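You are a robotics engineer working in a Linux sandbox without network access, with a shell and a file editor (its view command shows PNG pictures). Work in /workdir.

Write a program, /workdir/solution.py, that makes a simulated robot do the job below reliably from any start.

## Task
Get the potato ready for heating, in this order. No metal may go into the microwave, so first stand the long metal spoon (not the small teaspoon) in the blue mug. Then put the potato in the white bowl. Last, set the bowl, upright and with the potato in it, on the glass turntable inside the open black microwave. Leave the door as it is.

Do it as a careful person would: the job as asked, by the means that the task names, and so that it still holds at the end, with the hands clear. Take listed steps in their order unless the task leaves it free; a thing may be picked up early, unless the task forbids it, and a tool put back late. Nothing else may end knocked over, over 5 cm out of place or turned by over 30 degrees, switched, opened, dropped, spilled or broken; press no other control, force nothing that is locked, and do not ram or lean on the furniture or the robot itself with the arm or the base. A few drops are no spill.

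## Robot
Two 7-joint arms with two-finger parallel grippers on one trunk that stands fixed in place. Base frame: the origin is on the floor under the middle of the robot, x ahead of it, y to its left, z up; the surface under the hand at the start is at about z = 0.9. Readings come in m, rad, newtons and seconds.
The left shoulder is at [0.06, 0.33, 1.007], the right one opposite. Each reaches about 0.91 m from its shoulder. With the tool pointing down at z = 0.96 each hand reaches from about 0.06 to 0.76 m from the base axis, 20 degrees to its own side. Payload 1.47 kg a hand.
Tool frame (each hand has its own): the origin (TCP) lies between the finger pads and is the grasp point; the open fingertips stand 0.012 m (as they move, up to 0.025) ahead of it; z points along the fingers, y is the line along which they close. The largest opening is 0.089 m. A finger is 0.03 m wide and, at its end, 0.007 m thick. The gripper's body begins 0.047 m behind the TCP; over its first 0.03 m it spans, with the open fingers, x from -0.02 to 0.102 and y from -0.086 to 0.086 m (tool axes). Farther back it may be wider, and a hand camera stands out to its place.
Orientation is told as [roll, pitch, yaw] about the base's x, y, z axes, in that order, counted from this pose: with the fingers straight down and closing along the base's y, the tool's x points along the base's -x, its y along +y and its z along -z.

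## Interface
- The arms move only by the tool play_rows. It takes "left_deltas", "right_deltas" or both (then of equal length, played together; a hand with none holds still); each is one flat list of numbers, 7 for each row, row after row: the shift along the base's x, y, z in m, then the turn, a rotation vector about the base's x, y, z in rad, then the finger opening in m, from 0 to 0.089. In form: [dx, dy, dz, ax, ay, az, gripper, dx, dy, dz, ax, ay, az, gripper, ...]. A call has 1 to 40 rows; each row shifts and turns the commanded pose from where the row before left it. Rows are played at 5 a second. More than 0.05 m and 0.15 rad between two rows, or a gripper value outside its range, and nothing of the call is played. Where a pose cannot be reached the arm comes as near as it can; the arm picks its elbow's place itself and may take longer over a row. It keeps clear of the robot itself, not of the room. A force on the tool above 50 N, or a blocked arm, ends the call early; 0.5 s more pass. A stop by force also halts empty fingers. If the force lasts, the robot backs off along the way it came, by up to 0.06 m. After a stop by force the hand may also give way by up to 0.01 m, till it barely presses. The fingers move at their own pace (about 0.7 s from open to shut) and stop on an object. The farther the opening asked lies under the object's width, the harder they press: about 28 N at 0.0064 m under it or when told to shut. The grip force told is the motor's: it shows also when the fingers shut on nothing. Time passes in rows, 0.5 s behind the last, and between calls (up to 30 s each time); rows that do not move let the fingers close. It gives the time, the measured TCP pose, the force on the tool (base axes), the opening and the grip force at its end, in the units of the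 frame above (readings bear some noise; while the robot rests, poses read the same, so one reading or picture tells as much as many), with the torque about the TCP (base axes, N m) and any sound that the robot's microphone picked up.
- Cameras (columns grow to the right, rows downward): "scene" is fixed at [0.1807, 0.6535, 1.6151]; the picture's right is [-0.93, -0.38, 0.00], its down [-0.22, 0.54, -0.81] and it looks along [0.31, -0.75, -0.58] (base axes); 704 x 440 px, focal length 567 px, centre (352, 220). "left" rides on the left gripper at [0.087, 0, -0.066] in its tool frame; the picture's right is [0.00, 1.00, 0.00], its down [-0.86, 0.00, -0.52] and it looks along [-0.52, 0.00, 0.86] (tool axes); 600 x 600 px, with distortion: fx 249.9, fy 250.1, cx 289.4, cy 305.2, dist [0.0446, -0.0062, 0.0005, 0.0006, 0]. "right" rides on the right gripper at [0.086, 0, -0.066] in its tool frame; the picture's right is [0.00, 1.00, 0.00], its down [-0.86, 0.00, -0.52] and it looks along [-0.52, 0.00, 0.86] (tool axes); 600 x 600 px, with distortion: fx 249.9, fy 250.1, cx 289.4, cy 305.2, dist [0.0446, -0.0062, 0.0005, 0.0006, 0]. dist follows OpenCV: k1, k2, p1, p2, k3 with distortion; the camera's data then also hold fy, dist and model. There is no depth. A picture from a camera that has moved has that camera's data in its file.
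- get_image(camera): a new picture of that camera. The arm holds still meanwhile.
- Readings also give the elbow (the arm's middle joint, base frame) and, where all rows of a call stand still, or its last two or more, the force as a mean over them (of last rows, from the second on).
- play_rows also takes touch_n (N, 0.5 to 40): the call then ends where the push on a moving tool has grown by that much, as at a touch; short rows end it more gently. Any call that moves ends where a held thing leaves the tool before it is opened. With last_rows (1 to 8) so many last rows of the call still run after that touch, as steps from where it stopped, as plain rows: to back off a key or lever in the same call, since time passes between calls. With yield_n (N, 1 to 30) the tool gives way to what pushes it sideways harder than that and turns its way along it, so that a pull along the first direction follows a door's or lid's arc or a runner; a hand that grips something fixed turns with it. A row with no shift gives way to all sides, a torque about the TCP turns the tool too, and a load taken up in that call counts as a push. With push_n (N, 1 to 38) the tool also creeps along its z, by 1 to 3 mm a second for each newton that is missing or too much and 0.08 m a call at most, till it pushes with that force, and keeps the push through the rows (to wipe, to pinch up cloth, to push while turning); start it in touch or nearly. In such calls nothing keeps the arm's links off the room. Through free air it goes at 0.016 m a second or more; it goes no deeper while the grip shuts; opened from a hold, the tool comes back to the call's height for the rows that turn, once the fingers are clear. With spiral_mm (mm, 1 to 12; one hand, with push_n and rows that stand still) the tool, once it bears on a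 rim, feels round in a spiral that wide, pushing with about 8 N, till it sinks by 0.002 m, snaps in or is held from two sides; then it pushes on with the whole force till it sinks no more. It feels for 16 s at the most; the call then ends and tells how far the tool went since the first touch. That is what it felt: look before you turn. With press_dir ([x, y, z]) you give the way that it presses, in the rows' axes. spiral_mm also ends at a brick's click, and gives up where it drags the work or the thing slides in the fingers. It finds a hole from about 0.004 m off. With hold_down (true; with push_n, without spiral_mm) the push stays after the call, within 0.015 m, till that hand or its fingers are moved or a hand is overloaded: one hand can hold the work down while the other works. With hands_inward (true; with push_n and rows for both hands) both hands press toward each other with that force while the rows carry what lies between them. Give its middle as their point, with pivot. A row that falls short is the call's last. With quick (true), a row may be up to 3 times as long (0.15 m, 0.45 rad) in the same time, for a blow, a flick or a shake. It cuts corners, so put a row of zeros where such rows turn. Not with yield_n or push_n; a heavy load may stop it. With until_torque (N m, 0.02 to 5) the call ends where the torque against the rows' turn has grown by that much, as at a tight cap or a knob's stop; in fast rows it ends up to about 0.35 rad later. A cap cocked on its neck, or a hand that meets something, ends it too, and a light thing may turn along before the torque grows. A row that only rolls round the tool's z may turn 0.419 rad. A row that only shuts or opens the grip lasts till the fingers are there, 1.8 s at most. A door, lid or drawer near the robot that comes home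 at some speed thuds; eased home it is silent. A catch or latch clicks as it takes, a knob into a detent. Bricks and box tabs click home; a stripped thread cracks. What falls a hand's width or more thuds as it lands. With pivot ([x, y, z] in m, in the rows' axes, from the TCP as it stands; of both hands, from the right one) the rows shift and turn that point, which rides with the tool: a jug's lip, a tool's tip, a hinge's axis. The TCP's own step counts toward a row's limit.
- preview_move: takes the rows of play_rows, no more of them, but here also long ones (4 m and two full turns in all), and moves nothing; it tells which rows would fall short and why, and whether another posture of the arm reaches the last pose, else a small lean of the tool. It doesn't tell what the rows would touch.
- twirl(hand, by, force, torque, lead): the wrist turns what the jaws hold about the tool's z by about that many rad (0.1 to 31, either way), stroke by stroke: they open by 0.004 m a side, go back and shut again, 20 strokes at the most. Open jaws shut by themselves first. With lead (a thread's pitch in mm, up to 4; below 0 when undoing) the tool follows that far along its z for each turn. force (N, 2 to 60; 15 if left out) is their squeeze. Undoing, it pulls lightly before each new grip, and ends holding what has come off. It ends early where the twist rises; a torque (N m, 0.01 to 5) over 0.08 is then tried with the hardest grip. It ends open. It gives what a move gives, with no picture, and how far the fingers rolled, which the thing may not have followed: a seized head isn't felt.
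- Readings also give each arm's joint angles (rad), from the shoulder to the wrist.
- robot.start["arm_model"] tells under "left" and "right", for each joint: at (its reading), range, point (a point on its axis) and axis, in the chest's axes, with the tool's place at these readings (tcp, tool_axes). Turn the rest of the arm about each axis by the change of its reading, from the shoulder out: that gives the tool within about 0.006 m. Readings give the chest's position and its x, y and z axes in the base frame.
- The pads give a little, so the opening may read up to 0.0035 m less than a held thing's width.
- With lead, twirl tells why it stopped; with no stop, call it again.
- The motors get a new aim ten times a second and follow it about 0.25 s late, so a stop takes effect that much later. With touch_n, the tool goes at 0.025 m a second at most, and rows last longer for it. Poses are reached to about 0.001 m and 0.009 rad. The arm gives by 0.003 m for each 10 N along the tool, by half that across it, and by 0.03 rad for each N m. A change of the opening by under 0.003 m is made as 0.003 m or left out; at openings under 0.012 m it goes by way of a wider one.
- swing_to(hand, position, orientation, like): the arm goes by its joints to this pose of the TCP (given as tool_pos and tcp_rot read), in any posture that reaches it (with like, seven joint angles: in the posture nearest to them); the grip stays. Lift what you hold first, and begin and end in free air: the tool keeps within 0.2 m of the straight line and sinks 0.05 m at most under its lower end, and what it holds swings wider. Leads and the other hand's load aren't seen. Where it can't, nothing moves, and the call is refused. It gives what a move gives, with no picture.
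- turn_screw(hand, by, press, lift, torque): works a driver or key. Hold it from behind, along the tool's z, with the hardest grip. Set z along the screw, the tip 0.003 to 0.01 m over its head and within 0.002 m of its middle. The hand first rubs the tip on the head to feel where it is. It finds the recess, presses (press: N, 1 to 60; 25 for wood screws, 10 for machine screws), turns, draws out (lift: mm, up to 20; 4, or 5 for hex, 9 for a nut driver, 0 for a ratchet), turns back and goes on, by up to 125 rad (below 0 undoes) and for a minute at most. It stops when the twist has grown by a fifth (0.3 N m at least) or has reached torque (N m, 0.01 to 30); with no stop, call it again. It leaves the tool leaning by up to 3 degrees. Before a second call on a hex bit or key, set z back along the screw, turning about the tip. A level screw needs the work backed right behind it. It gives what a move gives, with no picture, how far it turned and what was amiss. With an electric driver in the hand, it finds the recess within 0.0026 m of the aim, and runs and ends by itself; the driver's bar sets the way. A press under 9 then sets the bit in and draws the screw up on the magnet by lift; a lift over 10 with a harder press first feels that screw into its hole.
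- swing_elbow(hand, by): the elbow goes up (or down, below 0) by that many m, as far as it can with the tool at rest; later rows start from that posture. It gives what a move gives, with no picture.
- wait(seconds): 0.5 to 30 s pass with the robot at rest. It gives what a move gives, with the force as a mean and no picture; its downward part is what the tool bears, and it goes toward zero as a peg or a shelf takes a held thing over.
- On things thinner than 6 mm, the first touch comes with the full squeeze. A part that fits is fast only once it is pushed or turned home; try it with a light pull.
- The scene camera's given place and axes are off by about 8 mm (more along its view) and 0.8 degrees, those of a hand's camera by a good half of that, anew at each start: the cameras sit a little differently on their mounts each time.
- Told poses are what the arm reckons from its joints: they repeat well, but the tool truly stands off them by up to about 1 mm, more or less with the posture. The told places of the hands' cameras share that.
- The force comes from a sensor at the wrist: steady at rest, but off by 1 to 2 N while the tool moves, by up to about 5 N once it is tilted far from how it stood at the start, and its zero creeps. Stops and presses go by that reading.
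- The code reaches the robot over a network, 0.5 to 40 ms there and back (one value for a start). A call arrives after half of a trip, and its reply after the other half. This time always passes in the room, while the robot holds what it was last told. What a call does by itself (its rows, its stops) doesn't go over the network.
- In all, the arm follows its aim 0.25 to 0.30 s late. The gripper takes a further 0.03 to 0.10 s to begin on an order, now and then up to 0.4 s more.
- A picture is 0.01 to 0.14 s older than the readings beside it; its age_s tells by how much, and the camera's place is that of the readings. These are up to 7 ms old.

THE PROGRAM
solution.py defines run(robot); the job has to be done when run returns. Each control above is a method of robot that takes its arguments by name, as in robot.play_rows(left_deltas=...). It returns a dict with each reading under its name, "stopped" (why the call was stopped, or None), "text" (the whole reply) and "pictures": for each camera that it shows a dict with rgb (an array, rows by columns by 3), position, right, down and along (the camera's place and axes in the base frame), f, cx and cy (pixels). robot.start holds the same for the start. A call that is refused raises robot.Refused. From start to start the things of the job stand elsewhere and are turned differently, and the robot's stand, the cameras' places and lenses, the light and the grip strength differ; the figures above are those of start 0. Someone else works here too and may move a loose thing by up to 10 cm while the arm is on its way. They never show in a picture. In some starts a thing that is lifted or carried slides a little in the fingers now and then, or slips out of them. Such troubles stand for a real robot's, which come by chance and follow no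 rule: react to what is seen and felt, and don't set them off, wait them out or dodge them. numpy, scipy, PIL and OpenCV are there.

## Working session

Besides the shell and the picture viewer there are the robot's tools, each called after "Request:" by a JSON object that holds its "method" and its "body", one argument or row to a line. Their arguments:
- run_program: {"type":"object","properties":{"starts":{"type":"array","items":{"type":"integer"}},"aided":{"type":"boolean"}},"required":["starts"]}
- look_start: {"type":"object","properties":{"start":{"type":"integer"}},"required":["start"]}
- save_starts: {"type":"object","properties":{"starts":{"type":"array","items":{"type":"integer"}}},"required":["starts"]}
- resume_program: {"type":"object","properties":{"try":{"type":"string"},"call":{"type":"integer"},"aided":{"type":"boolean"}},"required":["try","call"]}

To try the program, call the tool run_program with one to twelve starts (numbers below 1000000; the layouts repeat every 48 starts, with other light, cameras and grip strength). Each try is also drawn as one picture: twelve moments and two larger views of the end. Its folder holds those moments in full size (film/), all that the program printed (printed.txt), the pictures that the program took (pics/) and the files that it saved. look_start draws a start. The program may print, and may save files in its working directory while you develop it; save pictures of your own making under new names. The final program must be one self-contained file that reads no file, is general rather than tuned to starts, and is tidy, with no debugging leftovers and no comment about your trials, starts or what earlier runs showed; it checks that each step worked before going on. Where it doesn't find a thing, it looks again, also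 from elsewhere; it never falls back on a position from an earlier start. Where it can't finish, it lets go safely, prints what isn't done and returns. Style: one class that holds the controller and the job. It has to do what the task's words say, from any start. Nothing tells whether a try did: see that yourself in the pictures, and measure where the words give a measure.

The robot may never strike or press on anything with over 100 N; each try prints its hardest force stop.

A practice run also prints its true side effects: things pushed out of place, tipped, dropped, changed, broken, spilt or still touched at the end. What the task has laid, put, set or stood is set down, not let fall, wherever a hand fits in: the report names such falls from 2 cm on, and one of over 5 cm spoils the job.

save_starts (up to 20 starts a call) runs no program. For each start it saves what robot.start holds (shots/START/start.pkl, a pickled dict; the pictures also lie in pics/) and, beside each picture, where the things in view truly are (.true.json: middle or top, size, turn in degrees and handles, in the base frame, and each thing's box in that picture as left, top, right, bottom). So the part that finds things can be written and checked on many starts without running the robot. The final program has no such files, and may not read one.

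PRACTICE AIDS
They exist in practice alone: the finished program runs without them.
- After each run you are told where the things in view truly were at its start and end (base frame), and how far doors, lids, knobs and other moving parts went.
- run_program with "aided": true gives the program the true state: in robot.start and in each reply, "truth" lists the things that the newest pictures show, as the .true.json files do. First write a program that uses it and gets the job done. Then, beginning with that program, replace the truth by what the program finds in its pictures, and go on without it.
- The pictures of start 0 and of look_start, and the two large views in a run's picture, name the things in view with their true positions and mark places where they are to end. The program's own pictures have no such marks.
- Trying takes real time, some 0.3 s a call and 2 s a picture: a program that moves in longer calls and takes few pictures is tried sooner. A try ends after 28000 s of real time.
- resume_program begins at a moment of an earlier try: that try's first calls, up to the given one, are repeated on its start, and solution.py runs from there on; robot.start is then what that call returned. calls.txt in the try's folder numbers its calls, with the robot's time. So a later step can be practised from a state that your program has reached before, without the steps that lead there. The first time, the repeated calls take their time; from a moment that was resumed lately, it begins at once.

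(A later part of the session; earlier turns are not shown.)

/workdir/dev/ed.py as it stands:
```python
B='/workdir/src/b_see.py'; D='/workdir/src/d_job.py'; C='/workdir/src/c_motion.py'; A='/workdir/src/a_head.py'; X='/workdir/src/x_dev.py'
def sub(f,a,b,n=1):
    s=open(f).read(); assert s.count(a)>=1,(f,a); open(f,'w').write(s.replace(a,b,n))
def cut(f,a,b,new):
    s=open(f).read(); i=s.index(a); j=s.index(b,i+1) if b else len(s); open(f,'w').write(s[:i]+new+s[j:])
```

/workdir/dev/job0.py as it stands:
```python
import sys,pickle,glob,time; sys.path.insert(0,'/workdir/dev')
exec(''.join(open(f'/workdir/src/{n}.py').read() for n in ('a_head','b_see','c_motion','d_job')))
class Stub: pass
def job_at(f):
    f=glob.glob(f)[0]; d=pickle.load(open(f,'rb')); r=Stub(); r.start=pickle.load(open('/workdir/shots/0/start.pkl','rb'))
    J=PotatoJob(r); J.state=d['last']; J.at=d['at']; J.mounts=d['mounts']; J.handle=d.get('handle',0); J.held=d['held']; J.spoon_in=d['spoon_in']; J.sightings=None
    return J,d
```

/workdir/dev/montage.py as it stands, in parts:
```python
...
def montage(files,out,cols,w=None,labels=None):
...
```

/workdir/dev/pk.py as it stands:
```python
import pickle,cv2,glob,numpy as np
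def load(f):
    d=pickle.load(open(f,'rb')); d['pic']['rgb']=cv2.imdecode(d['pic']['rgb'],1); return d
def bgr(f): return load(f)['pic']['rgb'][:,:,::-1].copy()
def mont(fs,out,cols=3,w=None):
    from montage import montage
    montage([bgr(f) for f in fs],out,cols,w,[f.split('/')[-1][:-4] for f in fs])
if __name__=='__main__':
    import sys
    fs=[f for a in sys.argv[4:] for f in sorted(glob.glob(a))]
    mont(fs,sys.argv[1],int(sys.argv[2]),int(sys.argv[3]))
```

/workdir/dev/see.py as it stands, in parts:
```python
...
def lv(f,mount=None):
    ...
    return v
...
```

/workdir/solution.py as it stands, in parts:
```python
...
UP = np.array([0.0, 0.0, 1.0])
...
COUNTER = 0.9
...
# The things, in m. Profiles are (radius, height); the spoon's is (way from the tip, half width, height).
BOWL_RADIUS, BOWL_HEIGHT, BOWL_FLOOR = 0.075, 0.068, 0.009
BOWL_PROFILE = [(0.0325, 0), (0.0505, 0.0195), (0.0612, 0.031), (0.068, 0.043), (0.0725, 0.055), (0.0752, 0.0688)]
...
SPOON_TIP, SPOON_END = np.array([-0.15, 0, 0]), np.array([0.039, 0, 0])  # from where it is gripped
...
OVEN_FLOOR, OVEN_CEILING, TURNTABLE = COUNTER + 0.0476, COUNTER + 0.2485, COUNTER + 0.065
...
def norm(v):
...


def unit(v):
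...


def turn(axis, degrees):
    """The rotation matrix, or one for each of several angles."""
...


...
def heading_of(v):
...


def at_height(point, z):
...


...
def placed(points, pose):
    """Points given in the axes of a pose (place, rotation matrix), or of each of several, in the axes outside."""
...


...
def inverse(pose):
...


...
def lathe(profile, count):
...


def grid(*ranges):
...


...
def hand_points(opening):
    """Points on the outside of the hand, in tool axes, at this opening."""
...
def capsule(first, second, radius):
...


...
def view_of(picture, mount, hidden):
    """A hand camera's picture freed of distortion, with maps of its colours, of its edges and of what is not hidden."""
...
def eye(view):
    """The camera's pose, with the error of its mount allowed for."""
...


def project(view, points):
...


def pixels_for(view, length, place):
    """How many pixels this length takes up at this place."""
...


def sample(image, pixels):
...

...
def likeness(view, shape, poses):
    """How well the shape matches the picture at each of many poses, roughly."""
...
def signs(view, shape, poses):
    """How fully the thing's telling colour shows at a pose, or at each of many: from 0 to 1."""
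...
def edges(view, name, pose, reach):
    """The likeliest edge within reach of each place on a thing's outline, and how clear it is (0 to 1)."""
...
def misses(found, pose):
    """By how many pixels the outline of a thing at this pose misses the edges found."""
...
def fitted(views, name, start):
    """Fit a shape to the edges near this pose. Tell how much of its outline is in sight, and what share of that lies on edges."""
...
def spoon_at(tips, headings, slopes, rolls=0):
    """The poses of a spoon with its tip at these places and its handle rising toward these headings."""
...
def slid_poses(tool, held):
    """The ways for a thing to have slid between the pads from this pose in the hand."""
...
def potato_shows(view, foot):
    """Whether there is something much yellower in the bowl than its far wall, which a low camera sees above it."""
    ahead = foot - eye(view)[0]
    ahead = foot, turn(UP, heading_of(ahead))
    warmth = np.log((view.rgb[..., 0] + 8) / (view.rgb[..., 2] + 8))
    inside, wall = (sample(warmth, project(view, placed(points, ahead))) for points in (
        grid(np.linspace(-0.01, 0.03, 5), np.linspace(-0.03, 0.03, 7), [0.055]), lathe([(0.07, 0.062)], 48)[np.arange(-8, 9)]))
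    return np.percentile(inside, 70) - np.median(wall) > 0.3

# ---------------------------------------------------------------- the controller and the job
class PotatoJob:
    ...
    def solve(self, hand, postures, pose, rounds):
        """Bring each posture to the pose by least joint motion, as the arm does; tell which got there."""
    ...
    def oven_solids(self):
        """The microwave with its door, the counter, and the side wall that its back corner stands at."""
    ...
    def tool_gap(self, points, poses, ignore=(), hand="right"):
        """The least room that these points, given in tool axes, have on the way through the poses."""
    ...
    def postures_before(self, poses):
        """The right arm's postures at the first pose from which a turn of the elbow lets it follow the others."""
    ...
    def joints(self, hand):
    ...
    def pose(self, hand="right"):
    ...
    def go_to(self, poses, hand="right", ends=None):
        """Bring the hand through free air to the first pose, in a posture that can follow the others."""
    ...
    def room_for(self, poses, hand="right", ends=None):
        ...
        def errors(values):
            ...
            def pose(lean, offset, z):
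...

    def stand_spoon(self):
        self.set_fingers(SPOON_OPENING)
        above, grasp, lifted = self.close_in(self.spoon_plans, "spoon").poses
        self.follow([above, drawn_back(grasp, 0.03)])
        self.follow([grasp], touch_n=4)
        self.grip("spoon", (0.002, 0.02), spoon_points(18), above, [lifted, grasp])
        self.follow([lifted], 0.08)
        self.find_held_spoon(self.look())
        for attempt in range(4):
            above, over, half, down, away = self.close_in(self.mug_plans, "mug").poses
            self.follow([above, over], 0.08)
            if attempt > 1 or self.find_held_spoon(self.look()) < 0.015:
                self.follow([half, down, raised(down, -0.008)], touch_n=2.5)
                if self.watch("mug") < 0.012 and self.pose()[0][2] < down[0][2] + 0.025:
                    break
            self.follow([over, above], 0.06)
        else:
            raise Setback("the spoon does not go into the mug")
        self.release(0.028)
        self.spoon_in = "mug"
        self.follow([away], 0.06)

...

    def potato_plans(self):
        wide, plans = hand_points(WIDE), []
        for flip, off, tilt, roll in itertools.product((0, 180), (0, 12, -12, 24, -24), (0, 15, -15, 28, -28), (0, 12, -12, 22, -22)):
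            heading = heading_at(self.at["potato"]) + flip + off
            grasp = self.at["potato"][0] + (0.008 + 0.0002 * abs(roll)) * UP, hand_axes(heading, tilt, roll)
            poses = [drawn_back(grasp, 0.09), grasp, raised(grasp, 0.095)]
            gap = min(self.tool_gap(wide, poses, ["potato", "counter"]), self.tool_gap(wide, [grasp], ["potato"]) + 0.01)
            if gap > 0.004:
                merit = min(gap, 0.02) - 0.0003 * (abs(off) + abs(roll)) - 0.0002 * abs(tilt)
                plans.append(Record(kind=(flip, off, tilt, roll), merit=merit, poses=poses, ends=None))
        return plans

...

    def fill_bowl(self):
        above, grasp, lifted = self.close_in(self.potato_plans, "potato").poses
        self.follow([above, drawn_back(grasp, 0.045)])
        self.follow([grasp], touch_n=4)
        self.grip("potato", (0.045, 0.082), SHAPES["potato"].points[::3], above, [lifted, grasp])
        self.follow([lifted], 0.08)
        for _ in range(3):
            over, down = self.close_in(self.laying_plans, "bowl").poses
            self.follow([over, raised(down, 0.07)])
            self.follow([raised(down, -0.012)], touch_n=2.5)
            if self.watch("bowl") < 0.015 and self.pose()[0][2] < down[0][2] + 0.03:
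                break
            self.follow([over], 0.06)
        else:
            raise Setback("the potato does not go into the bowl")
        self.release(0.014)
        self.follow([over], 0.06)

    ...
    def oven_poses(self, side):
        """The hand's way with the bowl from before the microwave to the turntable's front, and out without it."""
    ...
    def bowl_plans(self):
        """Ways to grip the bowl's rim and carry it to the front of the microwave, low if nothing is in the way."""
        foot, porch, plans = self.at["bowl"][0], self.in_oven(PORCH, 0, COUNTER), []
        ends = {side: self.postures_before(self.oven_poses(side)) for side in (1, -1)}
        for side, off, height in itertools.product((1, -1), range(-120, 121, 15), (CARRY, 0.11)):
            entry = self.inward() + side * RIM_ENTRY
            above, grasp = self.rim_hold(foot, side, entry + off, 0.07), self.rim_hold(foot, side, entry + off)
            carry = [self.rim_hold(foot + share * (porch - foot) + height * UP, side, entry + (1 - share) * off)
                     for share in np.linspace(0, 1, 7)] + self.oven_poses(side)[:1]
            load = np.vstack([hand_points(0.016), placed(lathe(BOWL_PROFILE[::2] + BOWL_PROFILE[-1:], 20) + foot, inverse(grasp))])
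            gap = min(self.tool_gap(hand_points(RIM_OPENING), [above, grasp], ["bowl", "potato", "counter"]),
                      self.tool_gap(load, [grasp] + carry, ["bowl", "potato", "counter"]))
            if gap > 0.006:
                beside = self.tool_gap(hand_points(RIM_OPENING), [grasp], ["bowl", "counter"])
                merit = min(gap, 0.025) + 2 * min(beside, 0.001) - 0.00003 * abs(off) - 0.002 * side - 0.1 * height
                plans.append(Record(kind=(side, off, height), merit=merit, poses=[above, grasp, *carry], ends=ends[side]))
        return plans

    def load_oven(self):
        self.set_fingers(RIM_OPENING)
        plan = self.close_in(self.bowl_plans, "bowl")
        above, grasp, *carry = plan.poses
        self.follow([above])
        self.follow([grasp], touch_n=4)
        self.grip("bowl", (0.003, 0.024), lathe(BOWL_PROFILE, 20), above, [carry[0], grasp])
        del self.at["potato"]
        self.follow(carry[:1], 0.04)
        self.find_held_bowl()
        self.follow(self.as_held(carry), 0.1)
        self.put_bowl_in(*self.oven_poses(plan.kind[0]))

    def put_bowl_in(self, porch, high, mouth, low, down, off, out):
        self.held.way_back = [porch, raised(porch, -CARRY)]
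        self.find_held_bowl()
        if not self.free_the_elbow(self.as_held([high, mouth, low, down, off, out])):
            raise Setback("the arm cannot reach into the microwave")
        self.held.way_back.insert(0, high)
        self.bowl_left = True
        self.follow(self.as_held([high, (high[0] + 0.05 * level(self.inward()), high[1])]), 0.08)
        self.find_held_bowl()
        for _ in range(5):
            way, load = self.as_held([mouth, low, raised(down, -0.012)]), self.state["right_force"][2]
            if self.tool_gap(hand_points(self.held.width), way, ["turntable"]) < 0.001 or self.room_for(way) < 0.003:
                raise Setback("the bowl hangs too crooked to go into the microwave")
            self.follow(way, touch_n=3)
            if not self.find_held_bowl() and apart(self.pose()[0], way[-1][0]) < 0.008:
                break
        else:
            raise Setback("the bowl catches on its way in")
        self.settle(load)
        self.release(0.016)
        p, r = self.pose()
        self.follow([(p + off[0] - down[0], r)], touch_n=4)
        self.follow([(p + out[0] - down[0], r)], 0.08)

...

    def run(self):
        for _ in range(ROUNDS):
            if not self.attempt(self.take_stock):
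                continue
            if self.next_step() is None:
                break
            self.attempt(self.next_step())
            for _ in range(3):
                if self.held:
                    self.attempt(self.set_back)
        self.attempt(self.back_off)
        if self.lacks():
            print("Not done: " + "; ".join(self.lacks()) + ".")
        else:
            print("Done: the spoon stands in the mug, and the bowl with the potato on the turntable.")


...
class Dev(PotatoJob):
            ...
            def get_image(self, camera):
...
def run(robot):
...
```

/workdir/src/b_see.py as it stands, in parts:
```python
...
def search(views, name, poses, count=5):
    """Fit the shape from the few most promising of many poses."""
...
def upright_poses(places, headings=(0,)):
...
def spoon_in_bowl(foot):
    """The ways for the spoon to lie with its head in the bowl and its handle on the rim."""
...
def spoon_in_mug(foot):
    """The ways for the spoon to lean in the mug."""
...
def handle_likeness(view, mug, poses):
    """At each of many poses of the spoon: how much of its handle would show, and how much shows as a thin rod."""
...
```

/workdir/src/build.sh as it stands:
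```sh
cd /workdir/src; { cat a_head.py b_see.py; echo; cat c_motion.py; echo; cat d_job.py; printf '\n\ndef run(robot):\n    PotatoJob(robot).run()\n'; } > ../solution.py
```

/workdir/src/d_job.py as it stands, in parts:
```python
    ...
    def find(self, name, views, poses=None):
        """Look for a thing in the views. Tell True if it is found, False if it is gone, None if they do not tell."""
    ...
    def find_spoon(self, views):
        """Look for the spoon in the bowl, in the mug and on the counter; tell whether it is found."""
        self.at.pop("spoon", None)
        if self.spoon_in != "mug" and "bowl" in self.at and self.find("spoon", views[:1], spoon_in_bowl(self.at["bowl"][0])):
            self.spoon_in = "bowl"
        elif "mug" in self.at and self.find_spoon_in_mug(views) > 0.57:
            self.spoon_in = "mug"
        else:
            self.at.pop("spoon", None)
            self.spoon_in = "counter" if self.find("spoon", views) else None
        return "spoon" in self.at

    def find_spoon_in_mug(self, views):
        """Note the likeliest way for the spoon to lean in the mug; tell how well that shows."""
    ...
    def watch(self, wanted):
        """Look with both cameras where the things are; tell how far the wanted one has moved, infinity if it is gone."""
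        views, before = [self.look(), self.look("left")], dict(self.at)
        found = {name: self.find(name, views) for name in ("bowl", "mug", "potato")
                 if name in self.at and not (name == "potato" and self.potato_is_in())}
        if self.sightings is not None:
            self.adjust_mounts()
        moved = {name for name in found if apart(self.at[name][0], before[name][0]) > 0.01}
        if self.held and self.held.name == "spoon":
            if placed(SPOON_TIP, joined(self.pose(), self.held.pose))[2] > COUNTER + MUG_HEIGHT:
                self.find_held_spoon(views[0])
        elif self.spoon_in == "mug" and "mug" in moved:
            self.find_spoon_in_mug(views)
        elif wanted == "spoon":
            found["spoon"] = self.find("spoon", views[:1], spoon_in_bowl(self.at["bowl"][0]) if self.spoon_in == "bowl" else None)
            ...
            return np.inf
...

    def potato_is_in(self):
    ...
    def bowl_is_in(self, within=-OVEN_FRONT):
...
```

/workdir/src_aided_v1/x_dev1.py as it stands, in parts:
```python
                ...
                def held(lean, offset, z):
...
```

View /workdir/runs/031_start20001/film.png

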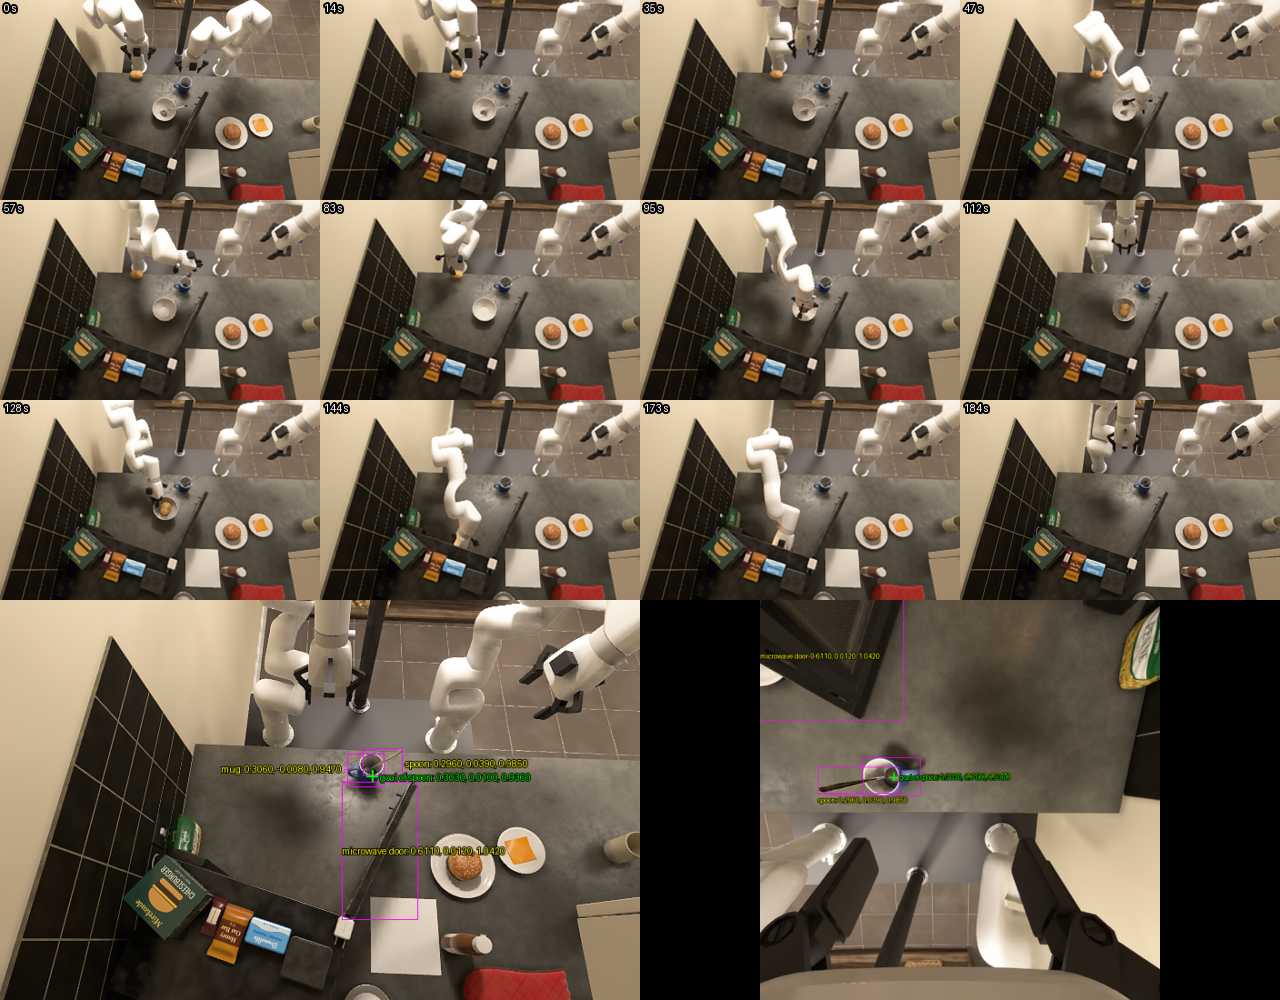

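```bash
cd /workdir; cat dev/montage.py; cat > dev/ends.py <<'E'
import sys,glob,cv2,numpy as np,json
sys.path.insert(0,'/workdir/dev')
from montage import montage
ims=[];names=[]
for d in sorted([d for a in sys.argv[2:] for d in glob.glob(a)]):
    js=sorted(glob.glob(d+'/pics/*_right.json'),key=lambda f:int(f.split('/')[-1].split('_')[0]))
    last=None
    for f in js:
        c=json.load(open(f))
        if c['along'][2]>-0.5 and c['along'][0]>0.7 and c['position'][0]>0.4: last=f
    im=cv2.imread(last[:-5]+'.png')[230:470,130:450]
    im=(255*(im/255.)**0.7).astype(np.uint8)
    fin=cv2.imread(js[-1][:-5]+'.png')
    ims.append(im); names.append(d.split('start')[-1]+' '+last.split('/')[-1][:3])
montage(ims,sys.argv[1],4,None,names)
E
python3 dev/ends.py /tmp/e.png 'runs/031_*'; cat runs/031_start20001/pics/127_right.json
```

```text
import sys,cv2,numpy as np
def montage(files,out,cols,w=None,labels=None):
    ims=[]
    for i,f in enumerate(files):
        im=cv2.imread(f) if isinstance(f,str) else f.copy()
        if w: im=cv2.resize(im,(w,int(im.shape[0]*w/im.shape[1])),interpolation=cv2.INTER_AREA)
        if labels: cv2.putText(im,str(labels[i]),(5,20),0,0.6,(0,255,255),2)
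        ims.append(im)
    H=max(i.shape[0] for i in ims);W=max(i.shape[1] for i in ims)
    rows=(len(ims)+cols-1)//cols
    M=np.zeros((rows*H,cols*W,3),np.uint8)
    for k,im in enumerate(ims):
        M[k//cols*H:k//cols*H+im.shape[0],k%cols*W:k%cols*W+im.shape[1]]=im
    cv2.imwrite(out,M)
{"position": [0.5348, -0.1865, 1.1698], "right": [0.2732, 0.9619, -0.0063], "down": [0.3897, -0.1047, 0.915], "along": [0.8795, -0.2524, -0.4035], "f": 249.9, "cx": 289.4, "cy": 305.2, "fy": 250.1, "dist": [0.0446, -0.0062, 0.0005, 0.0006, 0], "model": "radial", "age_s": 0.031}
```

View /tmp/e.png

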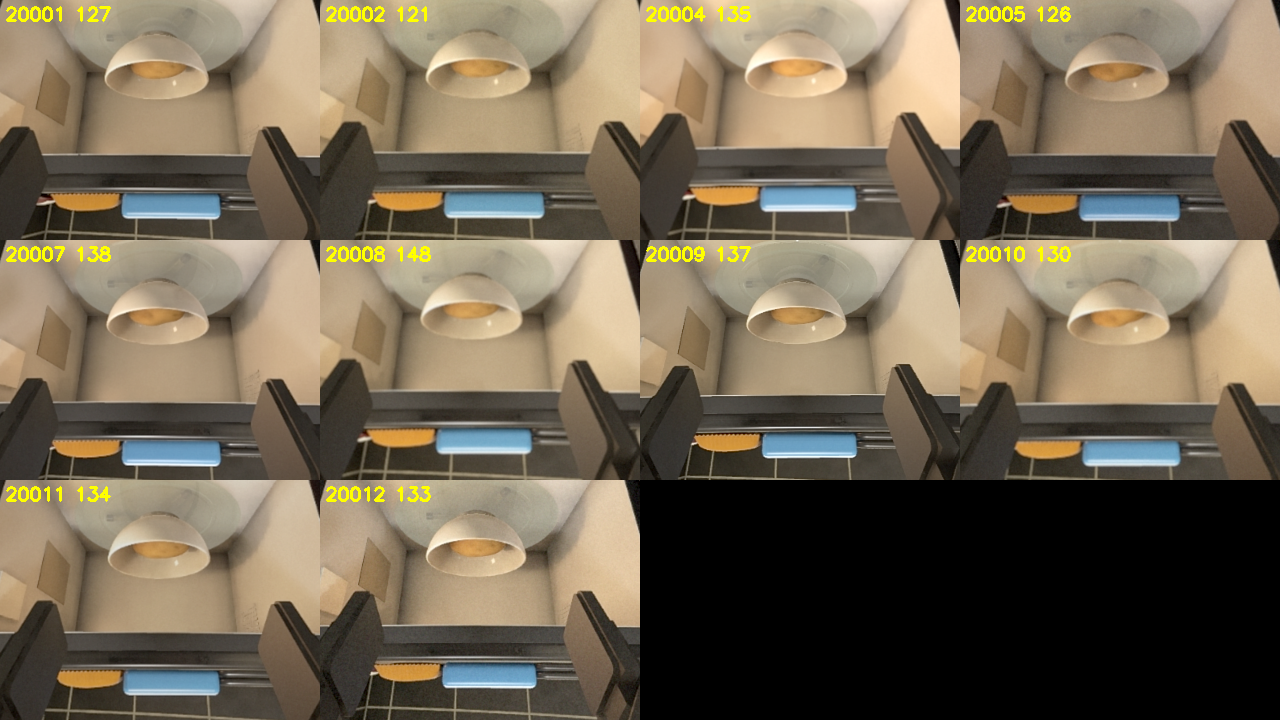

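```bash
cd /workdir; ls -t dev | head -20; ls runs | cut -c1-3 | uniq -c | tr '\n' ' '; cat > dev/t_mugm.py <<'E'
import sys; sys.path.insert(0,'/workdir/dev')
from see import *
import re
res=[]
for d in sorted(glob.glob('/workdir/runs/02[0-9]_*')+glob.glob('/workdir/runs/03*')):
    fs=sorted(glob.glob(d+'/p*_survey_right.pkl'))
    if not fs: continue
    f=fs[0]; n=int(re.search(r'/p(\d+)',f).group(1))
    nxt=glob.glob(d+f'/p{n+2:02d}_*right.pkl')
    if not nxt: continue
    e=pk.load(nxt[0])
    if 'mug' not in e['at']: continue
    try: vs=[lv(f,e['mounts']['right']),lv(glob.glob(d+f'/p{n+1:02d}_survey_left.pkl')[0],e['mounts']['left'])]
    except Exception as x: print(d,x); continue
    m=e['at']['mug'][0]; poses=spoon_in_mug(m)
    shown,rod=np.sum([handle_likeness(v,m,poses) for v in vs],axis=0)
    res.append((round(float((rod/(shown+0.3)).max()),2),d.split('/')[-1]))
print(len(res),sorted(res)[::-1][:15])
E
time python3 dev/t_mugm.py
```

```text
ends.py
t_hs.py
t_d3.py
t_d2.py
t_disp.py
t_sc2.py
t_sc.py
trouble.py
t_rim2.py
t_hb2.py
t_hb.py
t_rim.py
sum.py
t_roof.py
job0.py
v3.py
t_bowl.py
probe.sh
t_slide.py
t_held.py
      1 004       1 005       1 006       1 007       1 008       1 009       1 010       2 011       1 012       1 013       1 014       1 015       6 016       1 017       8 018      10 019      10 020       1 021       1 022       1 023       1 024       6 025       6 026       6 027       4 028       4 029       4 030      10 031 50 [(0.54, '020_start6272'), (0.5, '029_start40'), (0.5, '026_start27'), (0.49, '025_start14728'), (0.47, '025_start12614'), (0.46, '026_start32'), (0.45, '031_start20009'), (0.45, '028_start38'), (0.44, '026_start30'), (0.44, '020_start2044'), (0.43, '025_start2044'), (0.42, '031_start20008'), (0.42, '031_start20007'),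 (0.42, '030_start39'), (0.42, '026_start28')]
real	0m16.000s
user	0m16.464s
sys	0m0.788s
```

```bash
cd /workdir; cat > /tmp/e1.py <<'E'
import sys; sys.path.insert(0,'/workdir/dev')
from ed import *
sub(D,'''        self.at.pop("spoon", None)
        if self.spoon_in != "mug" and "bowl" in self.at and self.find("spoon", views[:1], spoon_in_bowl(self.at["bowl"][0])):
            self.spoon_in = "bowl"
        elif "mug" in self.at and self.find_spoon_in_mug(views) > 0.57:
''','''        self.at.pop("spoon", None)
        stood = self.spoon_in == "mug"
        if not stood and "bowl" in self.at and self.find("spoon", views[:1], spoon_in_bowl(self.at["bowl"][0])):
            self.spoon_in = "bowl"
        elif "mug" in self.at and self.find_spoon_in_mug(views) > (0.52 if stood else 0.6):
''')
sub(D,'''        found = {name: self.find(name, views) for name in ("bowl", "mug", "potato")
                 if name in self.at and not (name == "potato" and self.potato_is_in())}
''','''        hidden = {"bowl": self.bowl_is_in(), "mug": False, "potato": self.potato_is_in()}
        found = {name: self.find(name, views) for name in hidden if name in self.at and not hidden[name]}
''')
E
python3 /tmp/e1.py; cat > /tmp/t.py <<'E'
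import sys; sys.path.insert(0,'/workdir/dev')
from job0 import *
import scipy; print(scipy.__version__)
try:
    p=upright_poses(np.zeros((0,3)),(0,45)); print(p[0].shape,p[1].shape)
except Exception as e: print('ERR',e)
E
python3 /tmp/t.py; python3 -m pyflakes --version; python3 -m pycodestyle --version; python3 -m flake8 --version
```

```text
1.16.1
(0, 3) (0, 3, 3)
python3.13: No module named pyflakes
python3.13: No module named pycodestyle
python3.13: No module named flake8
```

```bash
cd /workdir; sh src/build.sh; cat > dev/lint.py <<'E'
import ast,re,collections
src=open('/workdir/solution.py').read(); tree=ast.parse(src)
uses=collections.Counter()
for n in ast.walk(tree):
    if isinstance(n,ast.Name) and isinstance(n.ctx,ast.Load): uses[n.id]+=1
    if isinstance(n,ast.Attribute) and isinstance(n.ctx,ast.Load): uses[n.attr]+=1
for n in ast.walk(tree):
    if isinstance(n,(ast.FunctionDef,ast.ClassDef)) and not uses[n.name] and n.name not in('run','__init__'): print('unused def',n.name)
for n in tree.body:
    if isinstance(n,ast.Assign):
        for t in ast.walk(n):
            if isinstance(t,ast.Name) and isinstance(t.ctx,ast.Store) and not uses[t.id]: print('unused const',t.id)
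for f in ast.walk(tree):
    if isinstance(f,ast.FunctionDef):
        st={t.id for t in ast.walk(f) if isinstance(t,ast.Name) and isinstance(t.ctx,ast.Store)}|{a.arg for a in f.args.args}
        ld={t.id for t in ast.walk(f) if isinstance(t,ast.Name) and isinstance(t.ctx,ast.Load)}
        for u in st-ld-{'_','self'}: print('unused local',f.name,u)
for n in ast.walk(tree):
    if isinstance(n,ast.Call) and getattr(n.func,'id','')=='Record':
        for k in n.keywords:
            if not uses[k.arg]: print('unused field',k.arg)
L=src.split('\n')
print(len(L),'lines;',sum(len(l)>120 for l in L),'over 120; max',max(map(len,L)))
for i in range(len(L)-3):
    if not L[i] and not L[i+1] and not L[i+2]: print('3 blanks at',i+1)
    if L[i]!=L[i].rstrip(): print('trailing',i+1)
E
python3 dev/lint.py; cd src; grep -nE '^.{121,}$' a_head.py b_see.py c_motion.py d_job.py | cut -c1-200
```

```text
unused const BOWL_RADIUS
1461 lines; 40 over 120; max 140
3 blanks at 252
a_head.py:27:SPOON_PROFILE = np.array([(0, 0, 0), (2, 7, 0), (7, 11.8, 0), (15, 15.9, 0.4), (25, 18.9, 0.6), (35, 19.8, 1), (44, 17.9, 1),
a_head.py:28:                          (51, 14.3, 1.3), (56, 8.9, 1.4), (60, 2.4, 3.4), (72, 2.1, 7), (85, 2.8, 6.5), (105, 3.4, 5.8),
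a_head.py:34:MUG_LEANS = [(0, 30, 0), (45, 22, 0.004), (-45, 22, 0.004), (90, 15, 0.007), (-90, 15, 0.007), (0, 6, 0.008), (180, 10, 0.01)]
b_see.py:34:    return Record(points=points, play=np.array(play), slack=slack, needed=needed, convex=convex, colour=colour, sides=sides, sign=sign)
b_see.py:61:    maps = cv2.initUndistortRectifyMap(lens, np.array(picture["dist"]), None, lens, picture["rgb"].shape[1::-1], cv2.CV_32FC1)
b_see.py:150:    match = np.clip(sample(shade, inner) - sample(shade, outer), -0.6, 0.6) * sample(view.clear, inner) * sample(view.clear, outer)
b_see.py:159:    return np.minimum(sample(view.colours[colour] * view.clear, project(view, placed(points, poses))).mean(-1) / needed, 1)
b_see.py:163:    """Evenly spread places on the outline of a shape, as points in its own axes, and their outward normals in the picture."""
b_see.py:166:    first = cv2.convexHull(pixels.astype(np.float32), returnPoints=False).ravel() if shape.convex else np.arange(len(cloud))
b_see.py:195:    return Record(view=view, points=points, normals=normals, seen=seen, reach=reach, weights=seen * strength / (strength + 0.7),
b_see.py:205:    """Fit a shape to the edges near this pose. Tell how much of its outline is in sight, and what share of that lies on edges."""
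b_see.py:216:            steps -= np.linalg.solve(slopes * weights @ slopes.T + 6 * np.eye(6), slopes * weights @ errors[0] + 6 * steps)
b_see.py:218:    hits = [part.weights / (1 + (misses(part, pose) / max(1.2, pixels_for(part.view, shape.slack, pose[0]))) ** 4) for part in found]
b_see.py:229:        scores.append(sum(likeness(view, shape, part) for view in views) * np.max([signs(view, shape, part) for view in views], axis=0))
b_see.py:256:        scores += sample(beside * (cv2.dilate(view.colours["blue"], np.ones((3, 3))) - 0.4), project(view, placed(loop, poses))).sum(1)
b_see.py:271:    return spoon_at(foot + (turn(UP, headings) @ np.column_stack([along, across, heights])[..., None])[..., 0], headings, slopes)
b_see.py:276:    across, headings, slopes, rolls = grid([-0.012, 0, 0.012], np.arange(0, 360, 2), range(52, 71, 3), range(0, 360, 60)).T
b_see.py:289:    own, left, right = (sample(shade, middles + side * width * unit(length)[:, None, ::-1] * [1, -1]) for side in (0, 1, -1))
b_see.py:300:    table = grid(np.arange(-0.012, 0.04, 0.003), np.arange(-0.003, 0.004, 0.0015), np.arange(-0.012, 0.025, 0.004), np.arange(-50, 21, 1.5))
b_see.py:321:        grid(np.linspace(-0.01, 0.03, 5), np.linspace(-0.03, 0.03, 7), [0.055]), lathe([(0.07, 0.062)], 48)[np.arange(-8, 9)]))
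c_motion.py:124:                found[name] = capsule(placed(SPOON_TIP, pose), placed(SPOON_END, pose), 0.018 if self.spoon_in == "mug" else 0.008)
c_motion.py:161:        return points if hand == "left" or self.held is None else np.vstack([points, placed(self.held.points, self.held.pose)])
c_motion.py:214:        merit = np.minimum(room, 0.025) - 0.001 * norm(postures - self.joints(hand)) - 0.002 * norm(postures[:, [0, 1, 2, 4]])
c_motion.py:313:            if self.tool_gap(outline, [here, poses[0]], hand=hand) > needed and self.room_for(poses, hand, ends) > 0.012:
c_motion.py:324:        """If the right hand is close to something, draw it away by the freest of a few straight ways; a load only rises."""
d_job.py:10:        return next((plan for _, plan in sorted(rated, key=lambda pair: -pair[0]) if self.go_to(plan.poses, ends=plan.ends)), None)
d_job.py:17:            near = [new for new in plans if plan and new.kind == plan.kind and norm(new.poses[0][0] - plan.poses[0][0]) < 0.02]
d_job.py:73:        view = view_of(self.robot.get_image(camera=hand)["pictures"][hand], self.mounts[hand], [placed(part, tool) for part in hidden])
d_job.py:82:        free = np.min([solid(at_height(places, COUNTER + 0.03)) for solid in self.oven_solids().values()], axis=0) > 0.015
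d_job.py:146:        fits = search([view], "held spoon", slid_poses(tool, self.held.first_pose), 10) + [fitted([view], "held spoon", thought)]
d_job.py:174:            return np.concatenate([misses(seen.edges, self.at[seen.name]) * seen.edges.weights for seen in used] + [1.5 * values])
d_job.py:212:                self.sightings += [Record(name=name, edges=fit.edges[0], pose=fit.pose) for name in ("bowl", "mug") if name in self.at
d_job.py:224:        """Look with both cameras where the things are; tell how far the wanted one has moved, infinity if it is gone."""
d_job.py:237:            found["spoon"] = self.find("spoon", views[:1], spoon_in_bowl(self.at["bowl"][0]) if self.spoon_in == "bowl" else None)
d_job.py:251:        """Ways to grip the spoon's handle: near its end if that is in the air, else where it arches over the counter."""
d_job.py:317:        for flip, off, tilt, roll in itertools.product((0, 180), (0, 12, -12, 24, -24), (0, 15, -15, 28, -28), (0, 12, -12, 22, -22)):
d_job.py:321:            gap = min(self.tool_gap(wide, poses, ["potato", "counter"]), self.tool_gap(wide, [grasp], ["potato"]) + 0.01)
d_job.py:374:                    (-0.071, TURNTABLE + 0.012, 0), (-0.07, TURNTABLE, 0), (-0.074, TURNTABLE, 0.06), (-0.16, TURNTABLE, 0.07)]
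d_job.py:386:            load = np.vstack([hand_points(0.016), placed(lathe(BOWL_PROFILE[::2] + BOWL_PROFILE[-1:], 20) + foot, inverse(grasp))])
d_job.py:392:                plans.append(Record(kind=(side, off, height), merit=merit, poses=[above, grasp, *carry], ends=ends[side]))
```

```bash
cd /workdir; cp -r src /tmp/src_before_tidy; cat > /tmp/e2.py <<'E'
import sys; sys.path.insert(0,'/workdir/dev')
from ed import *
sub(A,"BOWL_RADIUS, BOWL_HEIGHT, BOWL_FLOOR = 0.075, 0.068, 0.009","BOWL_HEIGHT, BOWL_FLOOR = 0.068, 0.009")
sub(A,'''SPOON_PROFILE = np.array([(0, 0, 0), (2, 7, 0), (7, 11.8, 0), (15, 15.9, 0.4), (25, 18.9, 0.6), (35, 19.8, 1), (44, 17.9, 1),
                          (51, 14.3, 1.3), (56, 8.9, 1.4), (60, 2.4, 3.4), (72, 2.1, 7), (85, 2.8, 6.5), (105, 3.4, 5.8),
                          (135, 5.2, -1.3), (165, 6.2, -3.3), (182, 6.6, -1.2), (187, 5.3, -0.3), (189, 0, 0)]) / 1000
''','''SPOON_PROFILE = np.array([(0, 0, 0), (2, 7, 0), (7, 11.8, 0), (15, 15.9, 0.4), (25, 18.9, 0.6), (35, 19.8, 1),
                          (44, 17.9, 1), (51, 14.3, 1.3), (56, 8.9, 1.4), (60, 2.4, 3.4), (72, 2.1, 7), (85, 2.8, 6.5),
                          (105, 3.4, 5.8), (135, 5.2, -1.3), (165, 6.2, -3.3), (182, 6.6, -1.2), (187, 5.3, -0.3),
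                          (189, 0, 0)]) / 1000
''')
sub(A,'''MUG_LEANS = [(0, 30, 0), (45, 22, 0.004), (-45, 22, 0.004), (90, 15, 0.007), (-90, 15, 0.007), (0, 6, 0.008), (180, 10, 0.01)]
''','''MUG_LEANS = [(0, 30, 0), (45, 22, 0.004), (-45, 22, 0.004), (90, 15, 0.007), (-90, 15, 0.007), (0, 6, 0.008),
             (180, 10, 0.01)]
''')
s=open(A).read().rstrip('\n')+'\n'; open(A,'w').write(s)
s=open(B).read().lstrip('\n'); open(B,'w').write('\n\n'+s)
sub(B,'''    return Record(points=points, play=np.array(play), slack=slack, needed=needed, convex=convex, colour=colour, sides=sides, sign=sign)
''','''    return Record(points=points, play=np.array(play), slack=slack, needed=needed, convex=convex, colour=colour,
                  sides=sides, sign=sign)
''')
sub(B,'''    maps = cv2.initUndistortRectifyMap(lens, np.array(picture["dist"]), None, lens, picture["rgb"].shape[1::-1], cv2.CV_32FC1)
''','''    size = picture["rgb"].shape[1::-1]
    maps = cv2.initUndistortRectifyMap(lens, np.array(picture["dist"]), None, lens, size, cv2.CV_32FC1)
''')
sub(B,'''    match = np.clip(sample(shade, inner) - sample(shade, outer), -0.6, 0.6) * sample(view.clear, inner) * sample(view.clear, outer)
    return match.mean(1)
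''','''    contrast = np.clip(sample(shade, inner) - sample(shade, outer), -0.6, 0.6)
    return (contrast * sample(view.clear, inner) * sample(view.clear, outer)).mean(1)
''')
sub(B,'''    return np.minimum(sample(view.colours[colour] * view.clear, project(view, placed(points, poses))).mean(-1) / needed, 1)
''','''    amount = sample(view.colours[colour] * view.clear, project(view, placed(points, poses))).mean(-1)
    return np.minimum(amount / needed, 1)
''')
sub(B,'''"""Evenly spread places on the outline of a shape, as points in its own axes, and their outward normals in the picture."""''',
 '''"""Evenly spread points on the outline of a shape, in its own axes, and their outward normals in the picture."""''')
sub(B,'''    first = cv2.convexHull(pixels.astype(np.float32), returnPoints=False).ravel() if shape.convex else np.arange(len(cloud))
''','''    first = np.arange(len(cloud))
    if shape.convex:
        first = cv2.convexHull(pixels.astype(np.float32), returnPoints=False).ravel()
''')
sub(B,'''    return Record(view=view, points=points, normals=normals, seen=seen, reach=reach, weights=seen * strength / (strength + 0.7),
''','''    return Record(view=view, points=points, normals=normals, seen=seen, reach=reach,
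                  weights=seen * strength / (strength + 0.7),
''')
sub(B,'''"""Fit a shape to the edges near this pose. Tell how much of its outline is in sight, and what share of that lies on edges."""''',
 '''"""Fit a shape to the edges near this pose; tell how much of its outline is seen, and what share lies on edges."""''')
sub(B,'''            steps -= np.linalg.solve(slopes * weights @ slopes.T + 6 * np.eye(6), slopes * weights @ errors[0] + 6 * steps)
''','''            weighted = slopes * weights
            steps -= np.linalg.solve(weighted @ slopes.T + 6 * np.eye(6), weighted @ errors[0] + 6 * steps)
''')
sub(B,'''    hits = [part.weights / (1 + (misses(part, pose) / max(1.2, pixels_for(part.view, shape.slack, pose[0]))) ** 4) for part in found]
''','''    slacks = [max(1.2, pixels_for(view, shape.slack, pose[0])) for view in views]
    hits = [part.weights / (1 + (misses(part, pose) / slack) ** 4) for part, slack in zip(found, slacks)]
''')
sub(B,'''        scores.append(sum(likeness(view, shape, part) for view in views) * np.max([signs(view, shape, part) for view in views], axis=0))
''','''        sign = np.max([signs(view, shape, part) for view in views], axis=0)
        scores.append(sign * sum(likeness(view, shape, part) for view in views))
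''')
sub(B,'''        scores += sample(beside * (cv2.dilate(view.colours["blue"], np.ones((3, 3))) - 0.4), project(view, placed(loop, poses))).sum(1)
''','''        blue = cv2.dilate(view.colours["blue"], np.ones((3, 3)))
        scores += sample(beside * (blue - 0.4), project(view, placed(loop, poses))).sum(1)
''')
sub(B,'''    return spoon_at(foot + (turn(UP, headings) @ np.column_stack([along, across, heights])[..., None])[..., 0], headings, slopes)
''','''    tips = np.column_stack([along, across, heights])
    return spoon_at(foot + (turn(UP, headings) @ tips[..., None])[..., 0], headings, slopes)
''')
sub(B,"grid([-0.012, 0, 0.012], np.arange(0, 360, 2), range(52, 71, 3), range(0, 360, 60)).T","grid([-0.012, 0, 0.012], range(0, 360, 2), range(52, 71, 3), range(0, 360, 60)).T")
sub(B,'''    own, left, right = (sample(shade, middles + side * width * unit(length)[:, None, ::-1] * [1, -1]) for side in (0, 1, -1))
''','''    across = width * unit(length)[:, None, ::-1] * [1, -1]
    own, left, right = (sample(shade, middles + side * across) for side in (0, 1, -1))
''')
sub(B,'''np.arange(-0.012, 0.025, 0.004), np.arange(-50, 21, 1.5))''','''np.arange(-0.012, 0.025, 0.004),
                 np.arange(-50, 21, 1.5))''')
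sub(B,'''    ahead = foot - eye(view)[0]
    ahead = foot, turn(UP, heading_of(ahead))
    warmth = np.log((view.rgb[..., 0] + 8) / (view.rgb[..., 2] + 8))
    inside, wall = (sample(warmth, project(view, placed(points, ahead))) for points in (
        grid(np.linspace(-0.01, 0.03, 5), np.linspace(-0.03, 0.03, 7), [0.055]), lathe([(0.07, 0.062)], 48)[np.arange(-8, 9)]))
    return np.percentile(inside, 70) - np.median(wall) > 0.3
''','''    ahead = foot, turn(UP, heading_of(foot - eye(view)[0]))
    warmth = np.log((view.rgb[..., 0] + 8) / (view.rgb[..., 2] + 8))
    middle = grid(np.linspace(-0.01, 0.03, 5), np.linspace(-0.03, 0.03, 7), [0.055])
    far_wall = lathe([(0.07, 0.062)], 48)[np.arange(-8, 9)]
    inside, wall = (sample(warmth, project(view, placed(points, ahead))) for points in (middle, far_wall))
    return np.percentile(inside, 70) - np.median(wall) > 0.3
''')
sub(C,'''                found[name] = capsule(placed(SPOON_TIP, pose), placed(SPOON_END, pose), 0.018 if self.spoon_in == "mug" else 0.008)
''','''                radius = 0.018 if self.spoon_in == "mug" else 0.008
                found[name] = capsule(placed(SPOON_TIP, pose), placed(SPOON_END, pose), radius)
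''')
sub(C,'''        return points if hand == "left" or self.held is None else np.vstack([points, placed(self.held.points, self.held.pose)])
''','''        if hand == "right" and self.held:
            return np.vstack([points, placed(self.held.points, self.held.pose)])
        return points
''')
sub(C,'''        merit = np.minimum(room, 0.025) - 0.001 * norm(postures - self.joints(hand)) - 0.002 * norm(postures[:, [0, 1, 2, 4]])
''','''        way, twist = norm(postures - self.joints(hand)), norm(postures[:, [0, 1, 2, 4]])
        merit = np.minimum(room, 0.025) - 0.001 * way - 0.002 * twist
''')
sub(C,'''            if self.tool_gap(outline, [here, poses[0]], hand=hand) > needed and self.room_for(poses, hand, ends) > 0.012:
''','''            straight = self.tool_gap(outline, [here, poses[0]], hand=hand) > needed
            if straight and self.room_for(poses, hand, ends) > 0.012:
''')
sub(C,'''"""If the right hand is close to something, draw it away by the freest of a few straight ways; a load only rises."""''',
 '''"""If the right hand is close to something, draw it away by the freest straight way; a load only rises."""''')
sub(D,'''        return next((plan for _, plan in sorted(rated, key=lambda pair: -pair[0]) if self.go_to(plan.poses, ends=plan.ends)), None)
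''','''        rated.sort(key=lambda pair: -pair[0])
        return next((plan for _, plan in rated if self.go_to(plan.poses, ends=plan.ends)), None)
''')
sub(D,'''            near = [new for new in plans if plan and new.kind == plan.kind and norm(new.poses[0][0] - plan.poses[0][0]) < 0.02]
''','''            near = [new for new in plans
                    if plan and new.kind == plan.kind and norm(new.poses[0][0] - plan.poses[0][0]) < 0.02]
''')
sub(D,'''        view = view_of(self.robot.get_image(camera=hand)["pictures"][hand], self.mounts[hand], [placed(part, tool) for part in hidden])
''','''        picture = self.robot.get_image(camera=hand)["pictures"][hand]
        view = view_of(picture, self.mounts[hand], [placed(part, tool) for part in hidden])
''')
sub(D,'''        free = np.min([solid(at_height(places, COUNTER + 0.03)) for solid in self.oven_solids().values()], axis=0) > 0.015
''','''        probes = at_height(places, COUNTER + 0.03)
        free = np.min([solid(probes) for solid in self.oven_solids().values()], axis=0) > 0.015
''')
sub(D,'''        fits = search([view], "held spoon", slid_poses(tool, self.held.first_pose), 10) + [fitted([view], "held spoon", thought)]
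''','''        fits = search([view], "held spoon", slid_poses(tool, self.held.first_pose), 10)
        fits.append(fitted([view], "held spoon", thought))
''')
sub(D,'''            return np.concatenate([misses(seen.edges, self.at[seen.name]) * seen.edges.weights for seen in used] + [1.5 * values])
''','''            misfits = [misses(seen.edges, self.at[seen.name]) * seen.edges.weights for seen in used]
            return np.concatenate(misfits + [1.5 * values])
''')
sub(D,'''                self.sightings += [Record(name=name, edges=fit.edges[0], pose=fit.pose) for name in ("bowl", "mug") if name in self.at
                                   for fit in [fitted(views[1:], name, self.at[name])] if fit.share > 0.6]
''','''                fits = {name: fitted(views[1:], name, self.at[name]) for name in ("bowl", "mug") if name in self.at}
                self.sightings += [Record(name=name, edges=fit.edges[0], pose=fit.pose)
                                   for name, fit in fits.items() if fit.share > 0.6]
''')
sub(D,'''"""Look with both cameras where the things are; tell how far the wanted one has moved, infinity if it is gone."""''',
 '''"""Look with both cameras where the things are; tell how far the wanted one has moved (infinity: gone)."""''')
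sub(D,'''            found["spoon"] = self.find("spoon", views[:1], spoon_in_bowl(self.at["bowl"][0]) if self.spoon_in == "bowl" else None)
''','''            poses = spoon_in_bowl(self.at["bowl"][0]) if self.spoon_in == "bowl" else None
            found["spoon"] = self.find("spoon", views[:1], poses)
''')
sub(D,'''"""Ways to grip the spoon's handle: near its end if that is in the air, else where it arches over the counter."""''',
 '''"""Ways to grip the spoon's handle: near its end if that is in the air, else where it arches."""''')
sub(D,'''        for flip, off, tilt, roll in itertools.product((0, 180), (0, 12, -12, 24, -24), (0, 15, -15, 28, -28), (0, 12, -12, 22, -22)):
''','''        ways = itertools.product((0, 180), (0, 12, -12, 24, -24), (0, 15, -15, 28, -28), (0, 12, -12, 22, -22))
        for flip, off, tilt, roll in ways:
''')
sub(D,'''            gap = min(self.tool_gap(wide, poses, ["potato", "counter"]), self.tool_gap(wide, [grasp], ["potato"]) + 0.01)
''','''            gap = min(self.tool_gap(wide, poses, ["potato", "counter"]),
                      self.tool_gap(wide, [grasp], ["potato"]) + 0.01)
''')
sub(D,'''                    (-0.071, TURNTABLE + 0.012, 0), (-0.07, TURNTABLE, 0), (-0.074, TURNTABLE, 0.06), (-0.16, TURNTABLE, 0.07)]
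''','''                    (-0.071, TURNTABLE + 0.012, 0), (-0.07, TURNTABLE, 0),
                    (-0.074, TURNTABLE, 0.06), (-0.16, TURNTABLE, 0.07)]
''')
sub(D,'''            load = np.vstack([hand_points(0.016), placed(lathe(BOWL_PROFILE[::2] + BOWL_PROFILE[-1:], 20) + foot, inverse(grasp))])
''','''            load = np.vstack([hand_points(0.016), placed(bowl, inverse(grasp))])
''')
sub(D,'''        ends = {side: self.postures_before(self.oven_poses(side)) for side in (1, -1)}
''','''        bowl = foot + lathe(BOWL_PROFILE[::2] + BOWL_PROFILE[-1:], 20)
        ends = {side: self.postures_before(self.oven_poses(side)) for side in (1, -1)}
''')
sub(D,'''                plans.append(Record(kind=(side, off, height), merit=merit, poses=[above, grasp, *carry], ends=ends[side]))
''','''                poses = [above, grasp, *carry]
                plans.append(Record(kind=(side, off, height), merit=merit, poses=poses, ends=ends[side]))
''')
sub(D,'''    def stand_spoon(self):
''','''    def stand_spoon(self):
        """Take the spoon by its handle, and let go of it once its head bears on the floor of the mug."""
''')
sub(D,'''    def potato_plans(self):
''','''    def potato_plans(self):
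        """Ways to grip the potato across its width, from above."""
''')
sub(D,'''    def fill_bowl(self):
''','''    def fill_bowl(self):
        """Take the potato, and let go of it once it bears on the floor of the bowl."""
''')
sub(D,'''    def load_oven(self):
''','''    def load_oven(self):
        """Take the bowl by its rim, carry it to the microwave and put it in."""
''')
sub(D,'''    def put_bowl_in(self, porch, high, mouth, low, down, off, out):
''','''    def put_bowl_in(self, porch, high, mouth, low, down, off, out):
        """Lift the held bowl through the opening, set it down on the turntable by feel, and draw the hand out."""
''')
sub(D,'''    def run(self):
''','''    def run(self):
        """Look and do the next step in turn, so that each step is seen to have worked before another follows."""
''')
E
python3 /tmp/e2.py; sh src/build.sh; python3 dev/lint.py; grep -nE '^.{121,}$' solution.py; sed -n 245,262p solution.py; grep -n -B4 -A3 "the controller and the job" solution.py; tail -12 solution.py
```

```text
1499 lines; 0 over 120; max 120


def bowl_shell(foot):
    pieces = [capsule(a, b, 0.0025) for a, b in zip(BOWL_WALL, BOWL_WALL[1:])]

    def distance(points):
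        section = np.stack([norm(points[..., :2] - foot[:2]), points[..., 2] - foot[2]], -1)
        return np.min([piece(section) for piece in pieces], axis=0)
    return distance


# ---------------------------------------------------------------- how the things look

def opening_points(margin, count):
    """Points round the microwave's opening, this far outside it."""
    corners = [(OVEN_FRONT, y * (OVEN_SIDE + margin), z) for y, z in (
        (-1, OVEN_FLOOR - margin), (1, OVEN_FLOOR - margin), (1, OVEN_CEILING + margin), (-1, OVEN_CEILING + margin))]
    return np.vstack([np.linspace(a, b, count, endpoint=False) for a, b in zip(corners, corners[1:] + corners[:1])])
587-    inside, wall = (sample(warmth, project(view, placed(points, ahead))) for points in (middle, far_wall))
588-    return np.percentile(inside, 70) - np.median(wall) > 0.3
589-
590-
591:# ---------------------------------------------------------------- the controller and the job
592-
593-class PotatoJob:
594-    def __init__(self, robot):
            for _ in range(3):
                if self.held:
                    self.attempt(self.set_back)
        self.attempt(self.back_off)
        if self.lacks():
            print("Not done: " + "; ".join(self.lacks()) + ".")
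        else:
            print("Done: the spoon stands in the mug, and the bowl with the potato on the turntable.")


def run(robot):
    PotatoJob(robot).run()
```

```bash
cd /workdir; cat > /tmp/e3.py <<'E'
import sys; sys.path.insert(0,'/workdir/dev')
from ed import *
sub(C,'''class PotatoJob:
''','''class PotatoJob:
    """The robot with its model of itself and of the room, its moves and looks, and the steps of the job."""

''')
E
python3 /tmp/e3.py; sh src/build.sh; python3 dev/lint.py; python3 -c "import solution"; rm -rf __pycache__; cp solution.py /workdir/dev/solution_clean_v1.py
```

```text
1501 lines; 0 over 120; max 120
```

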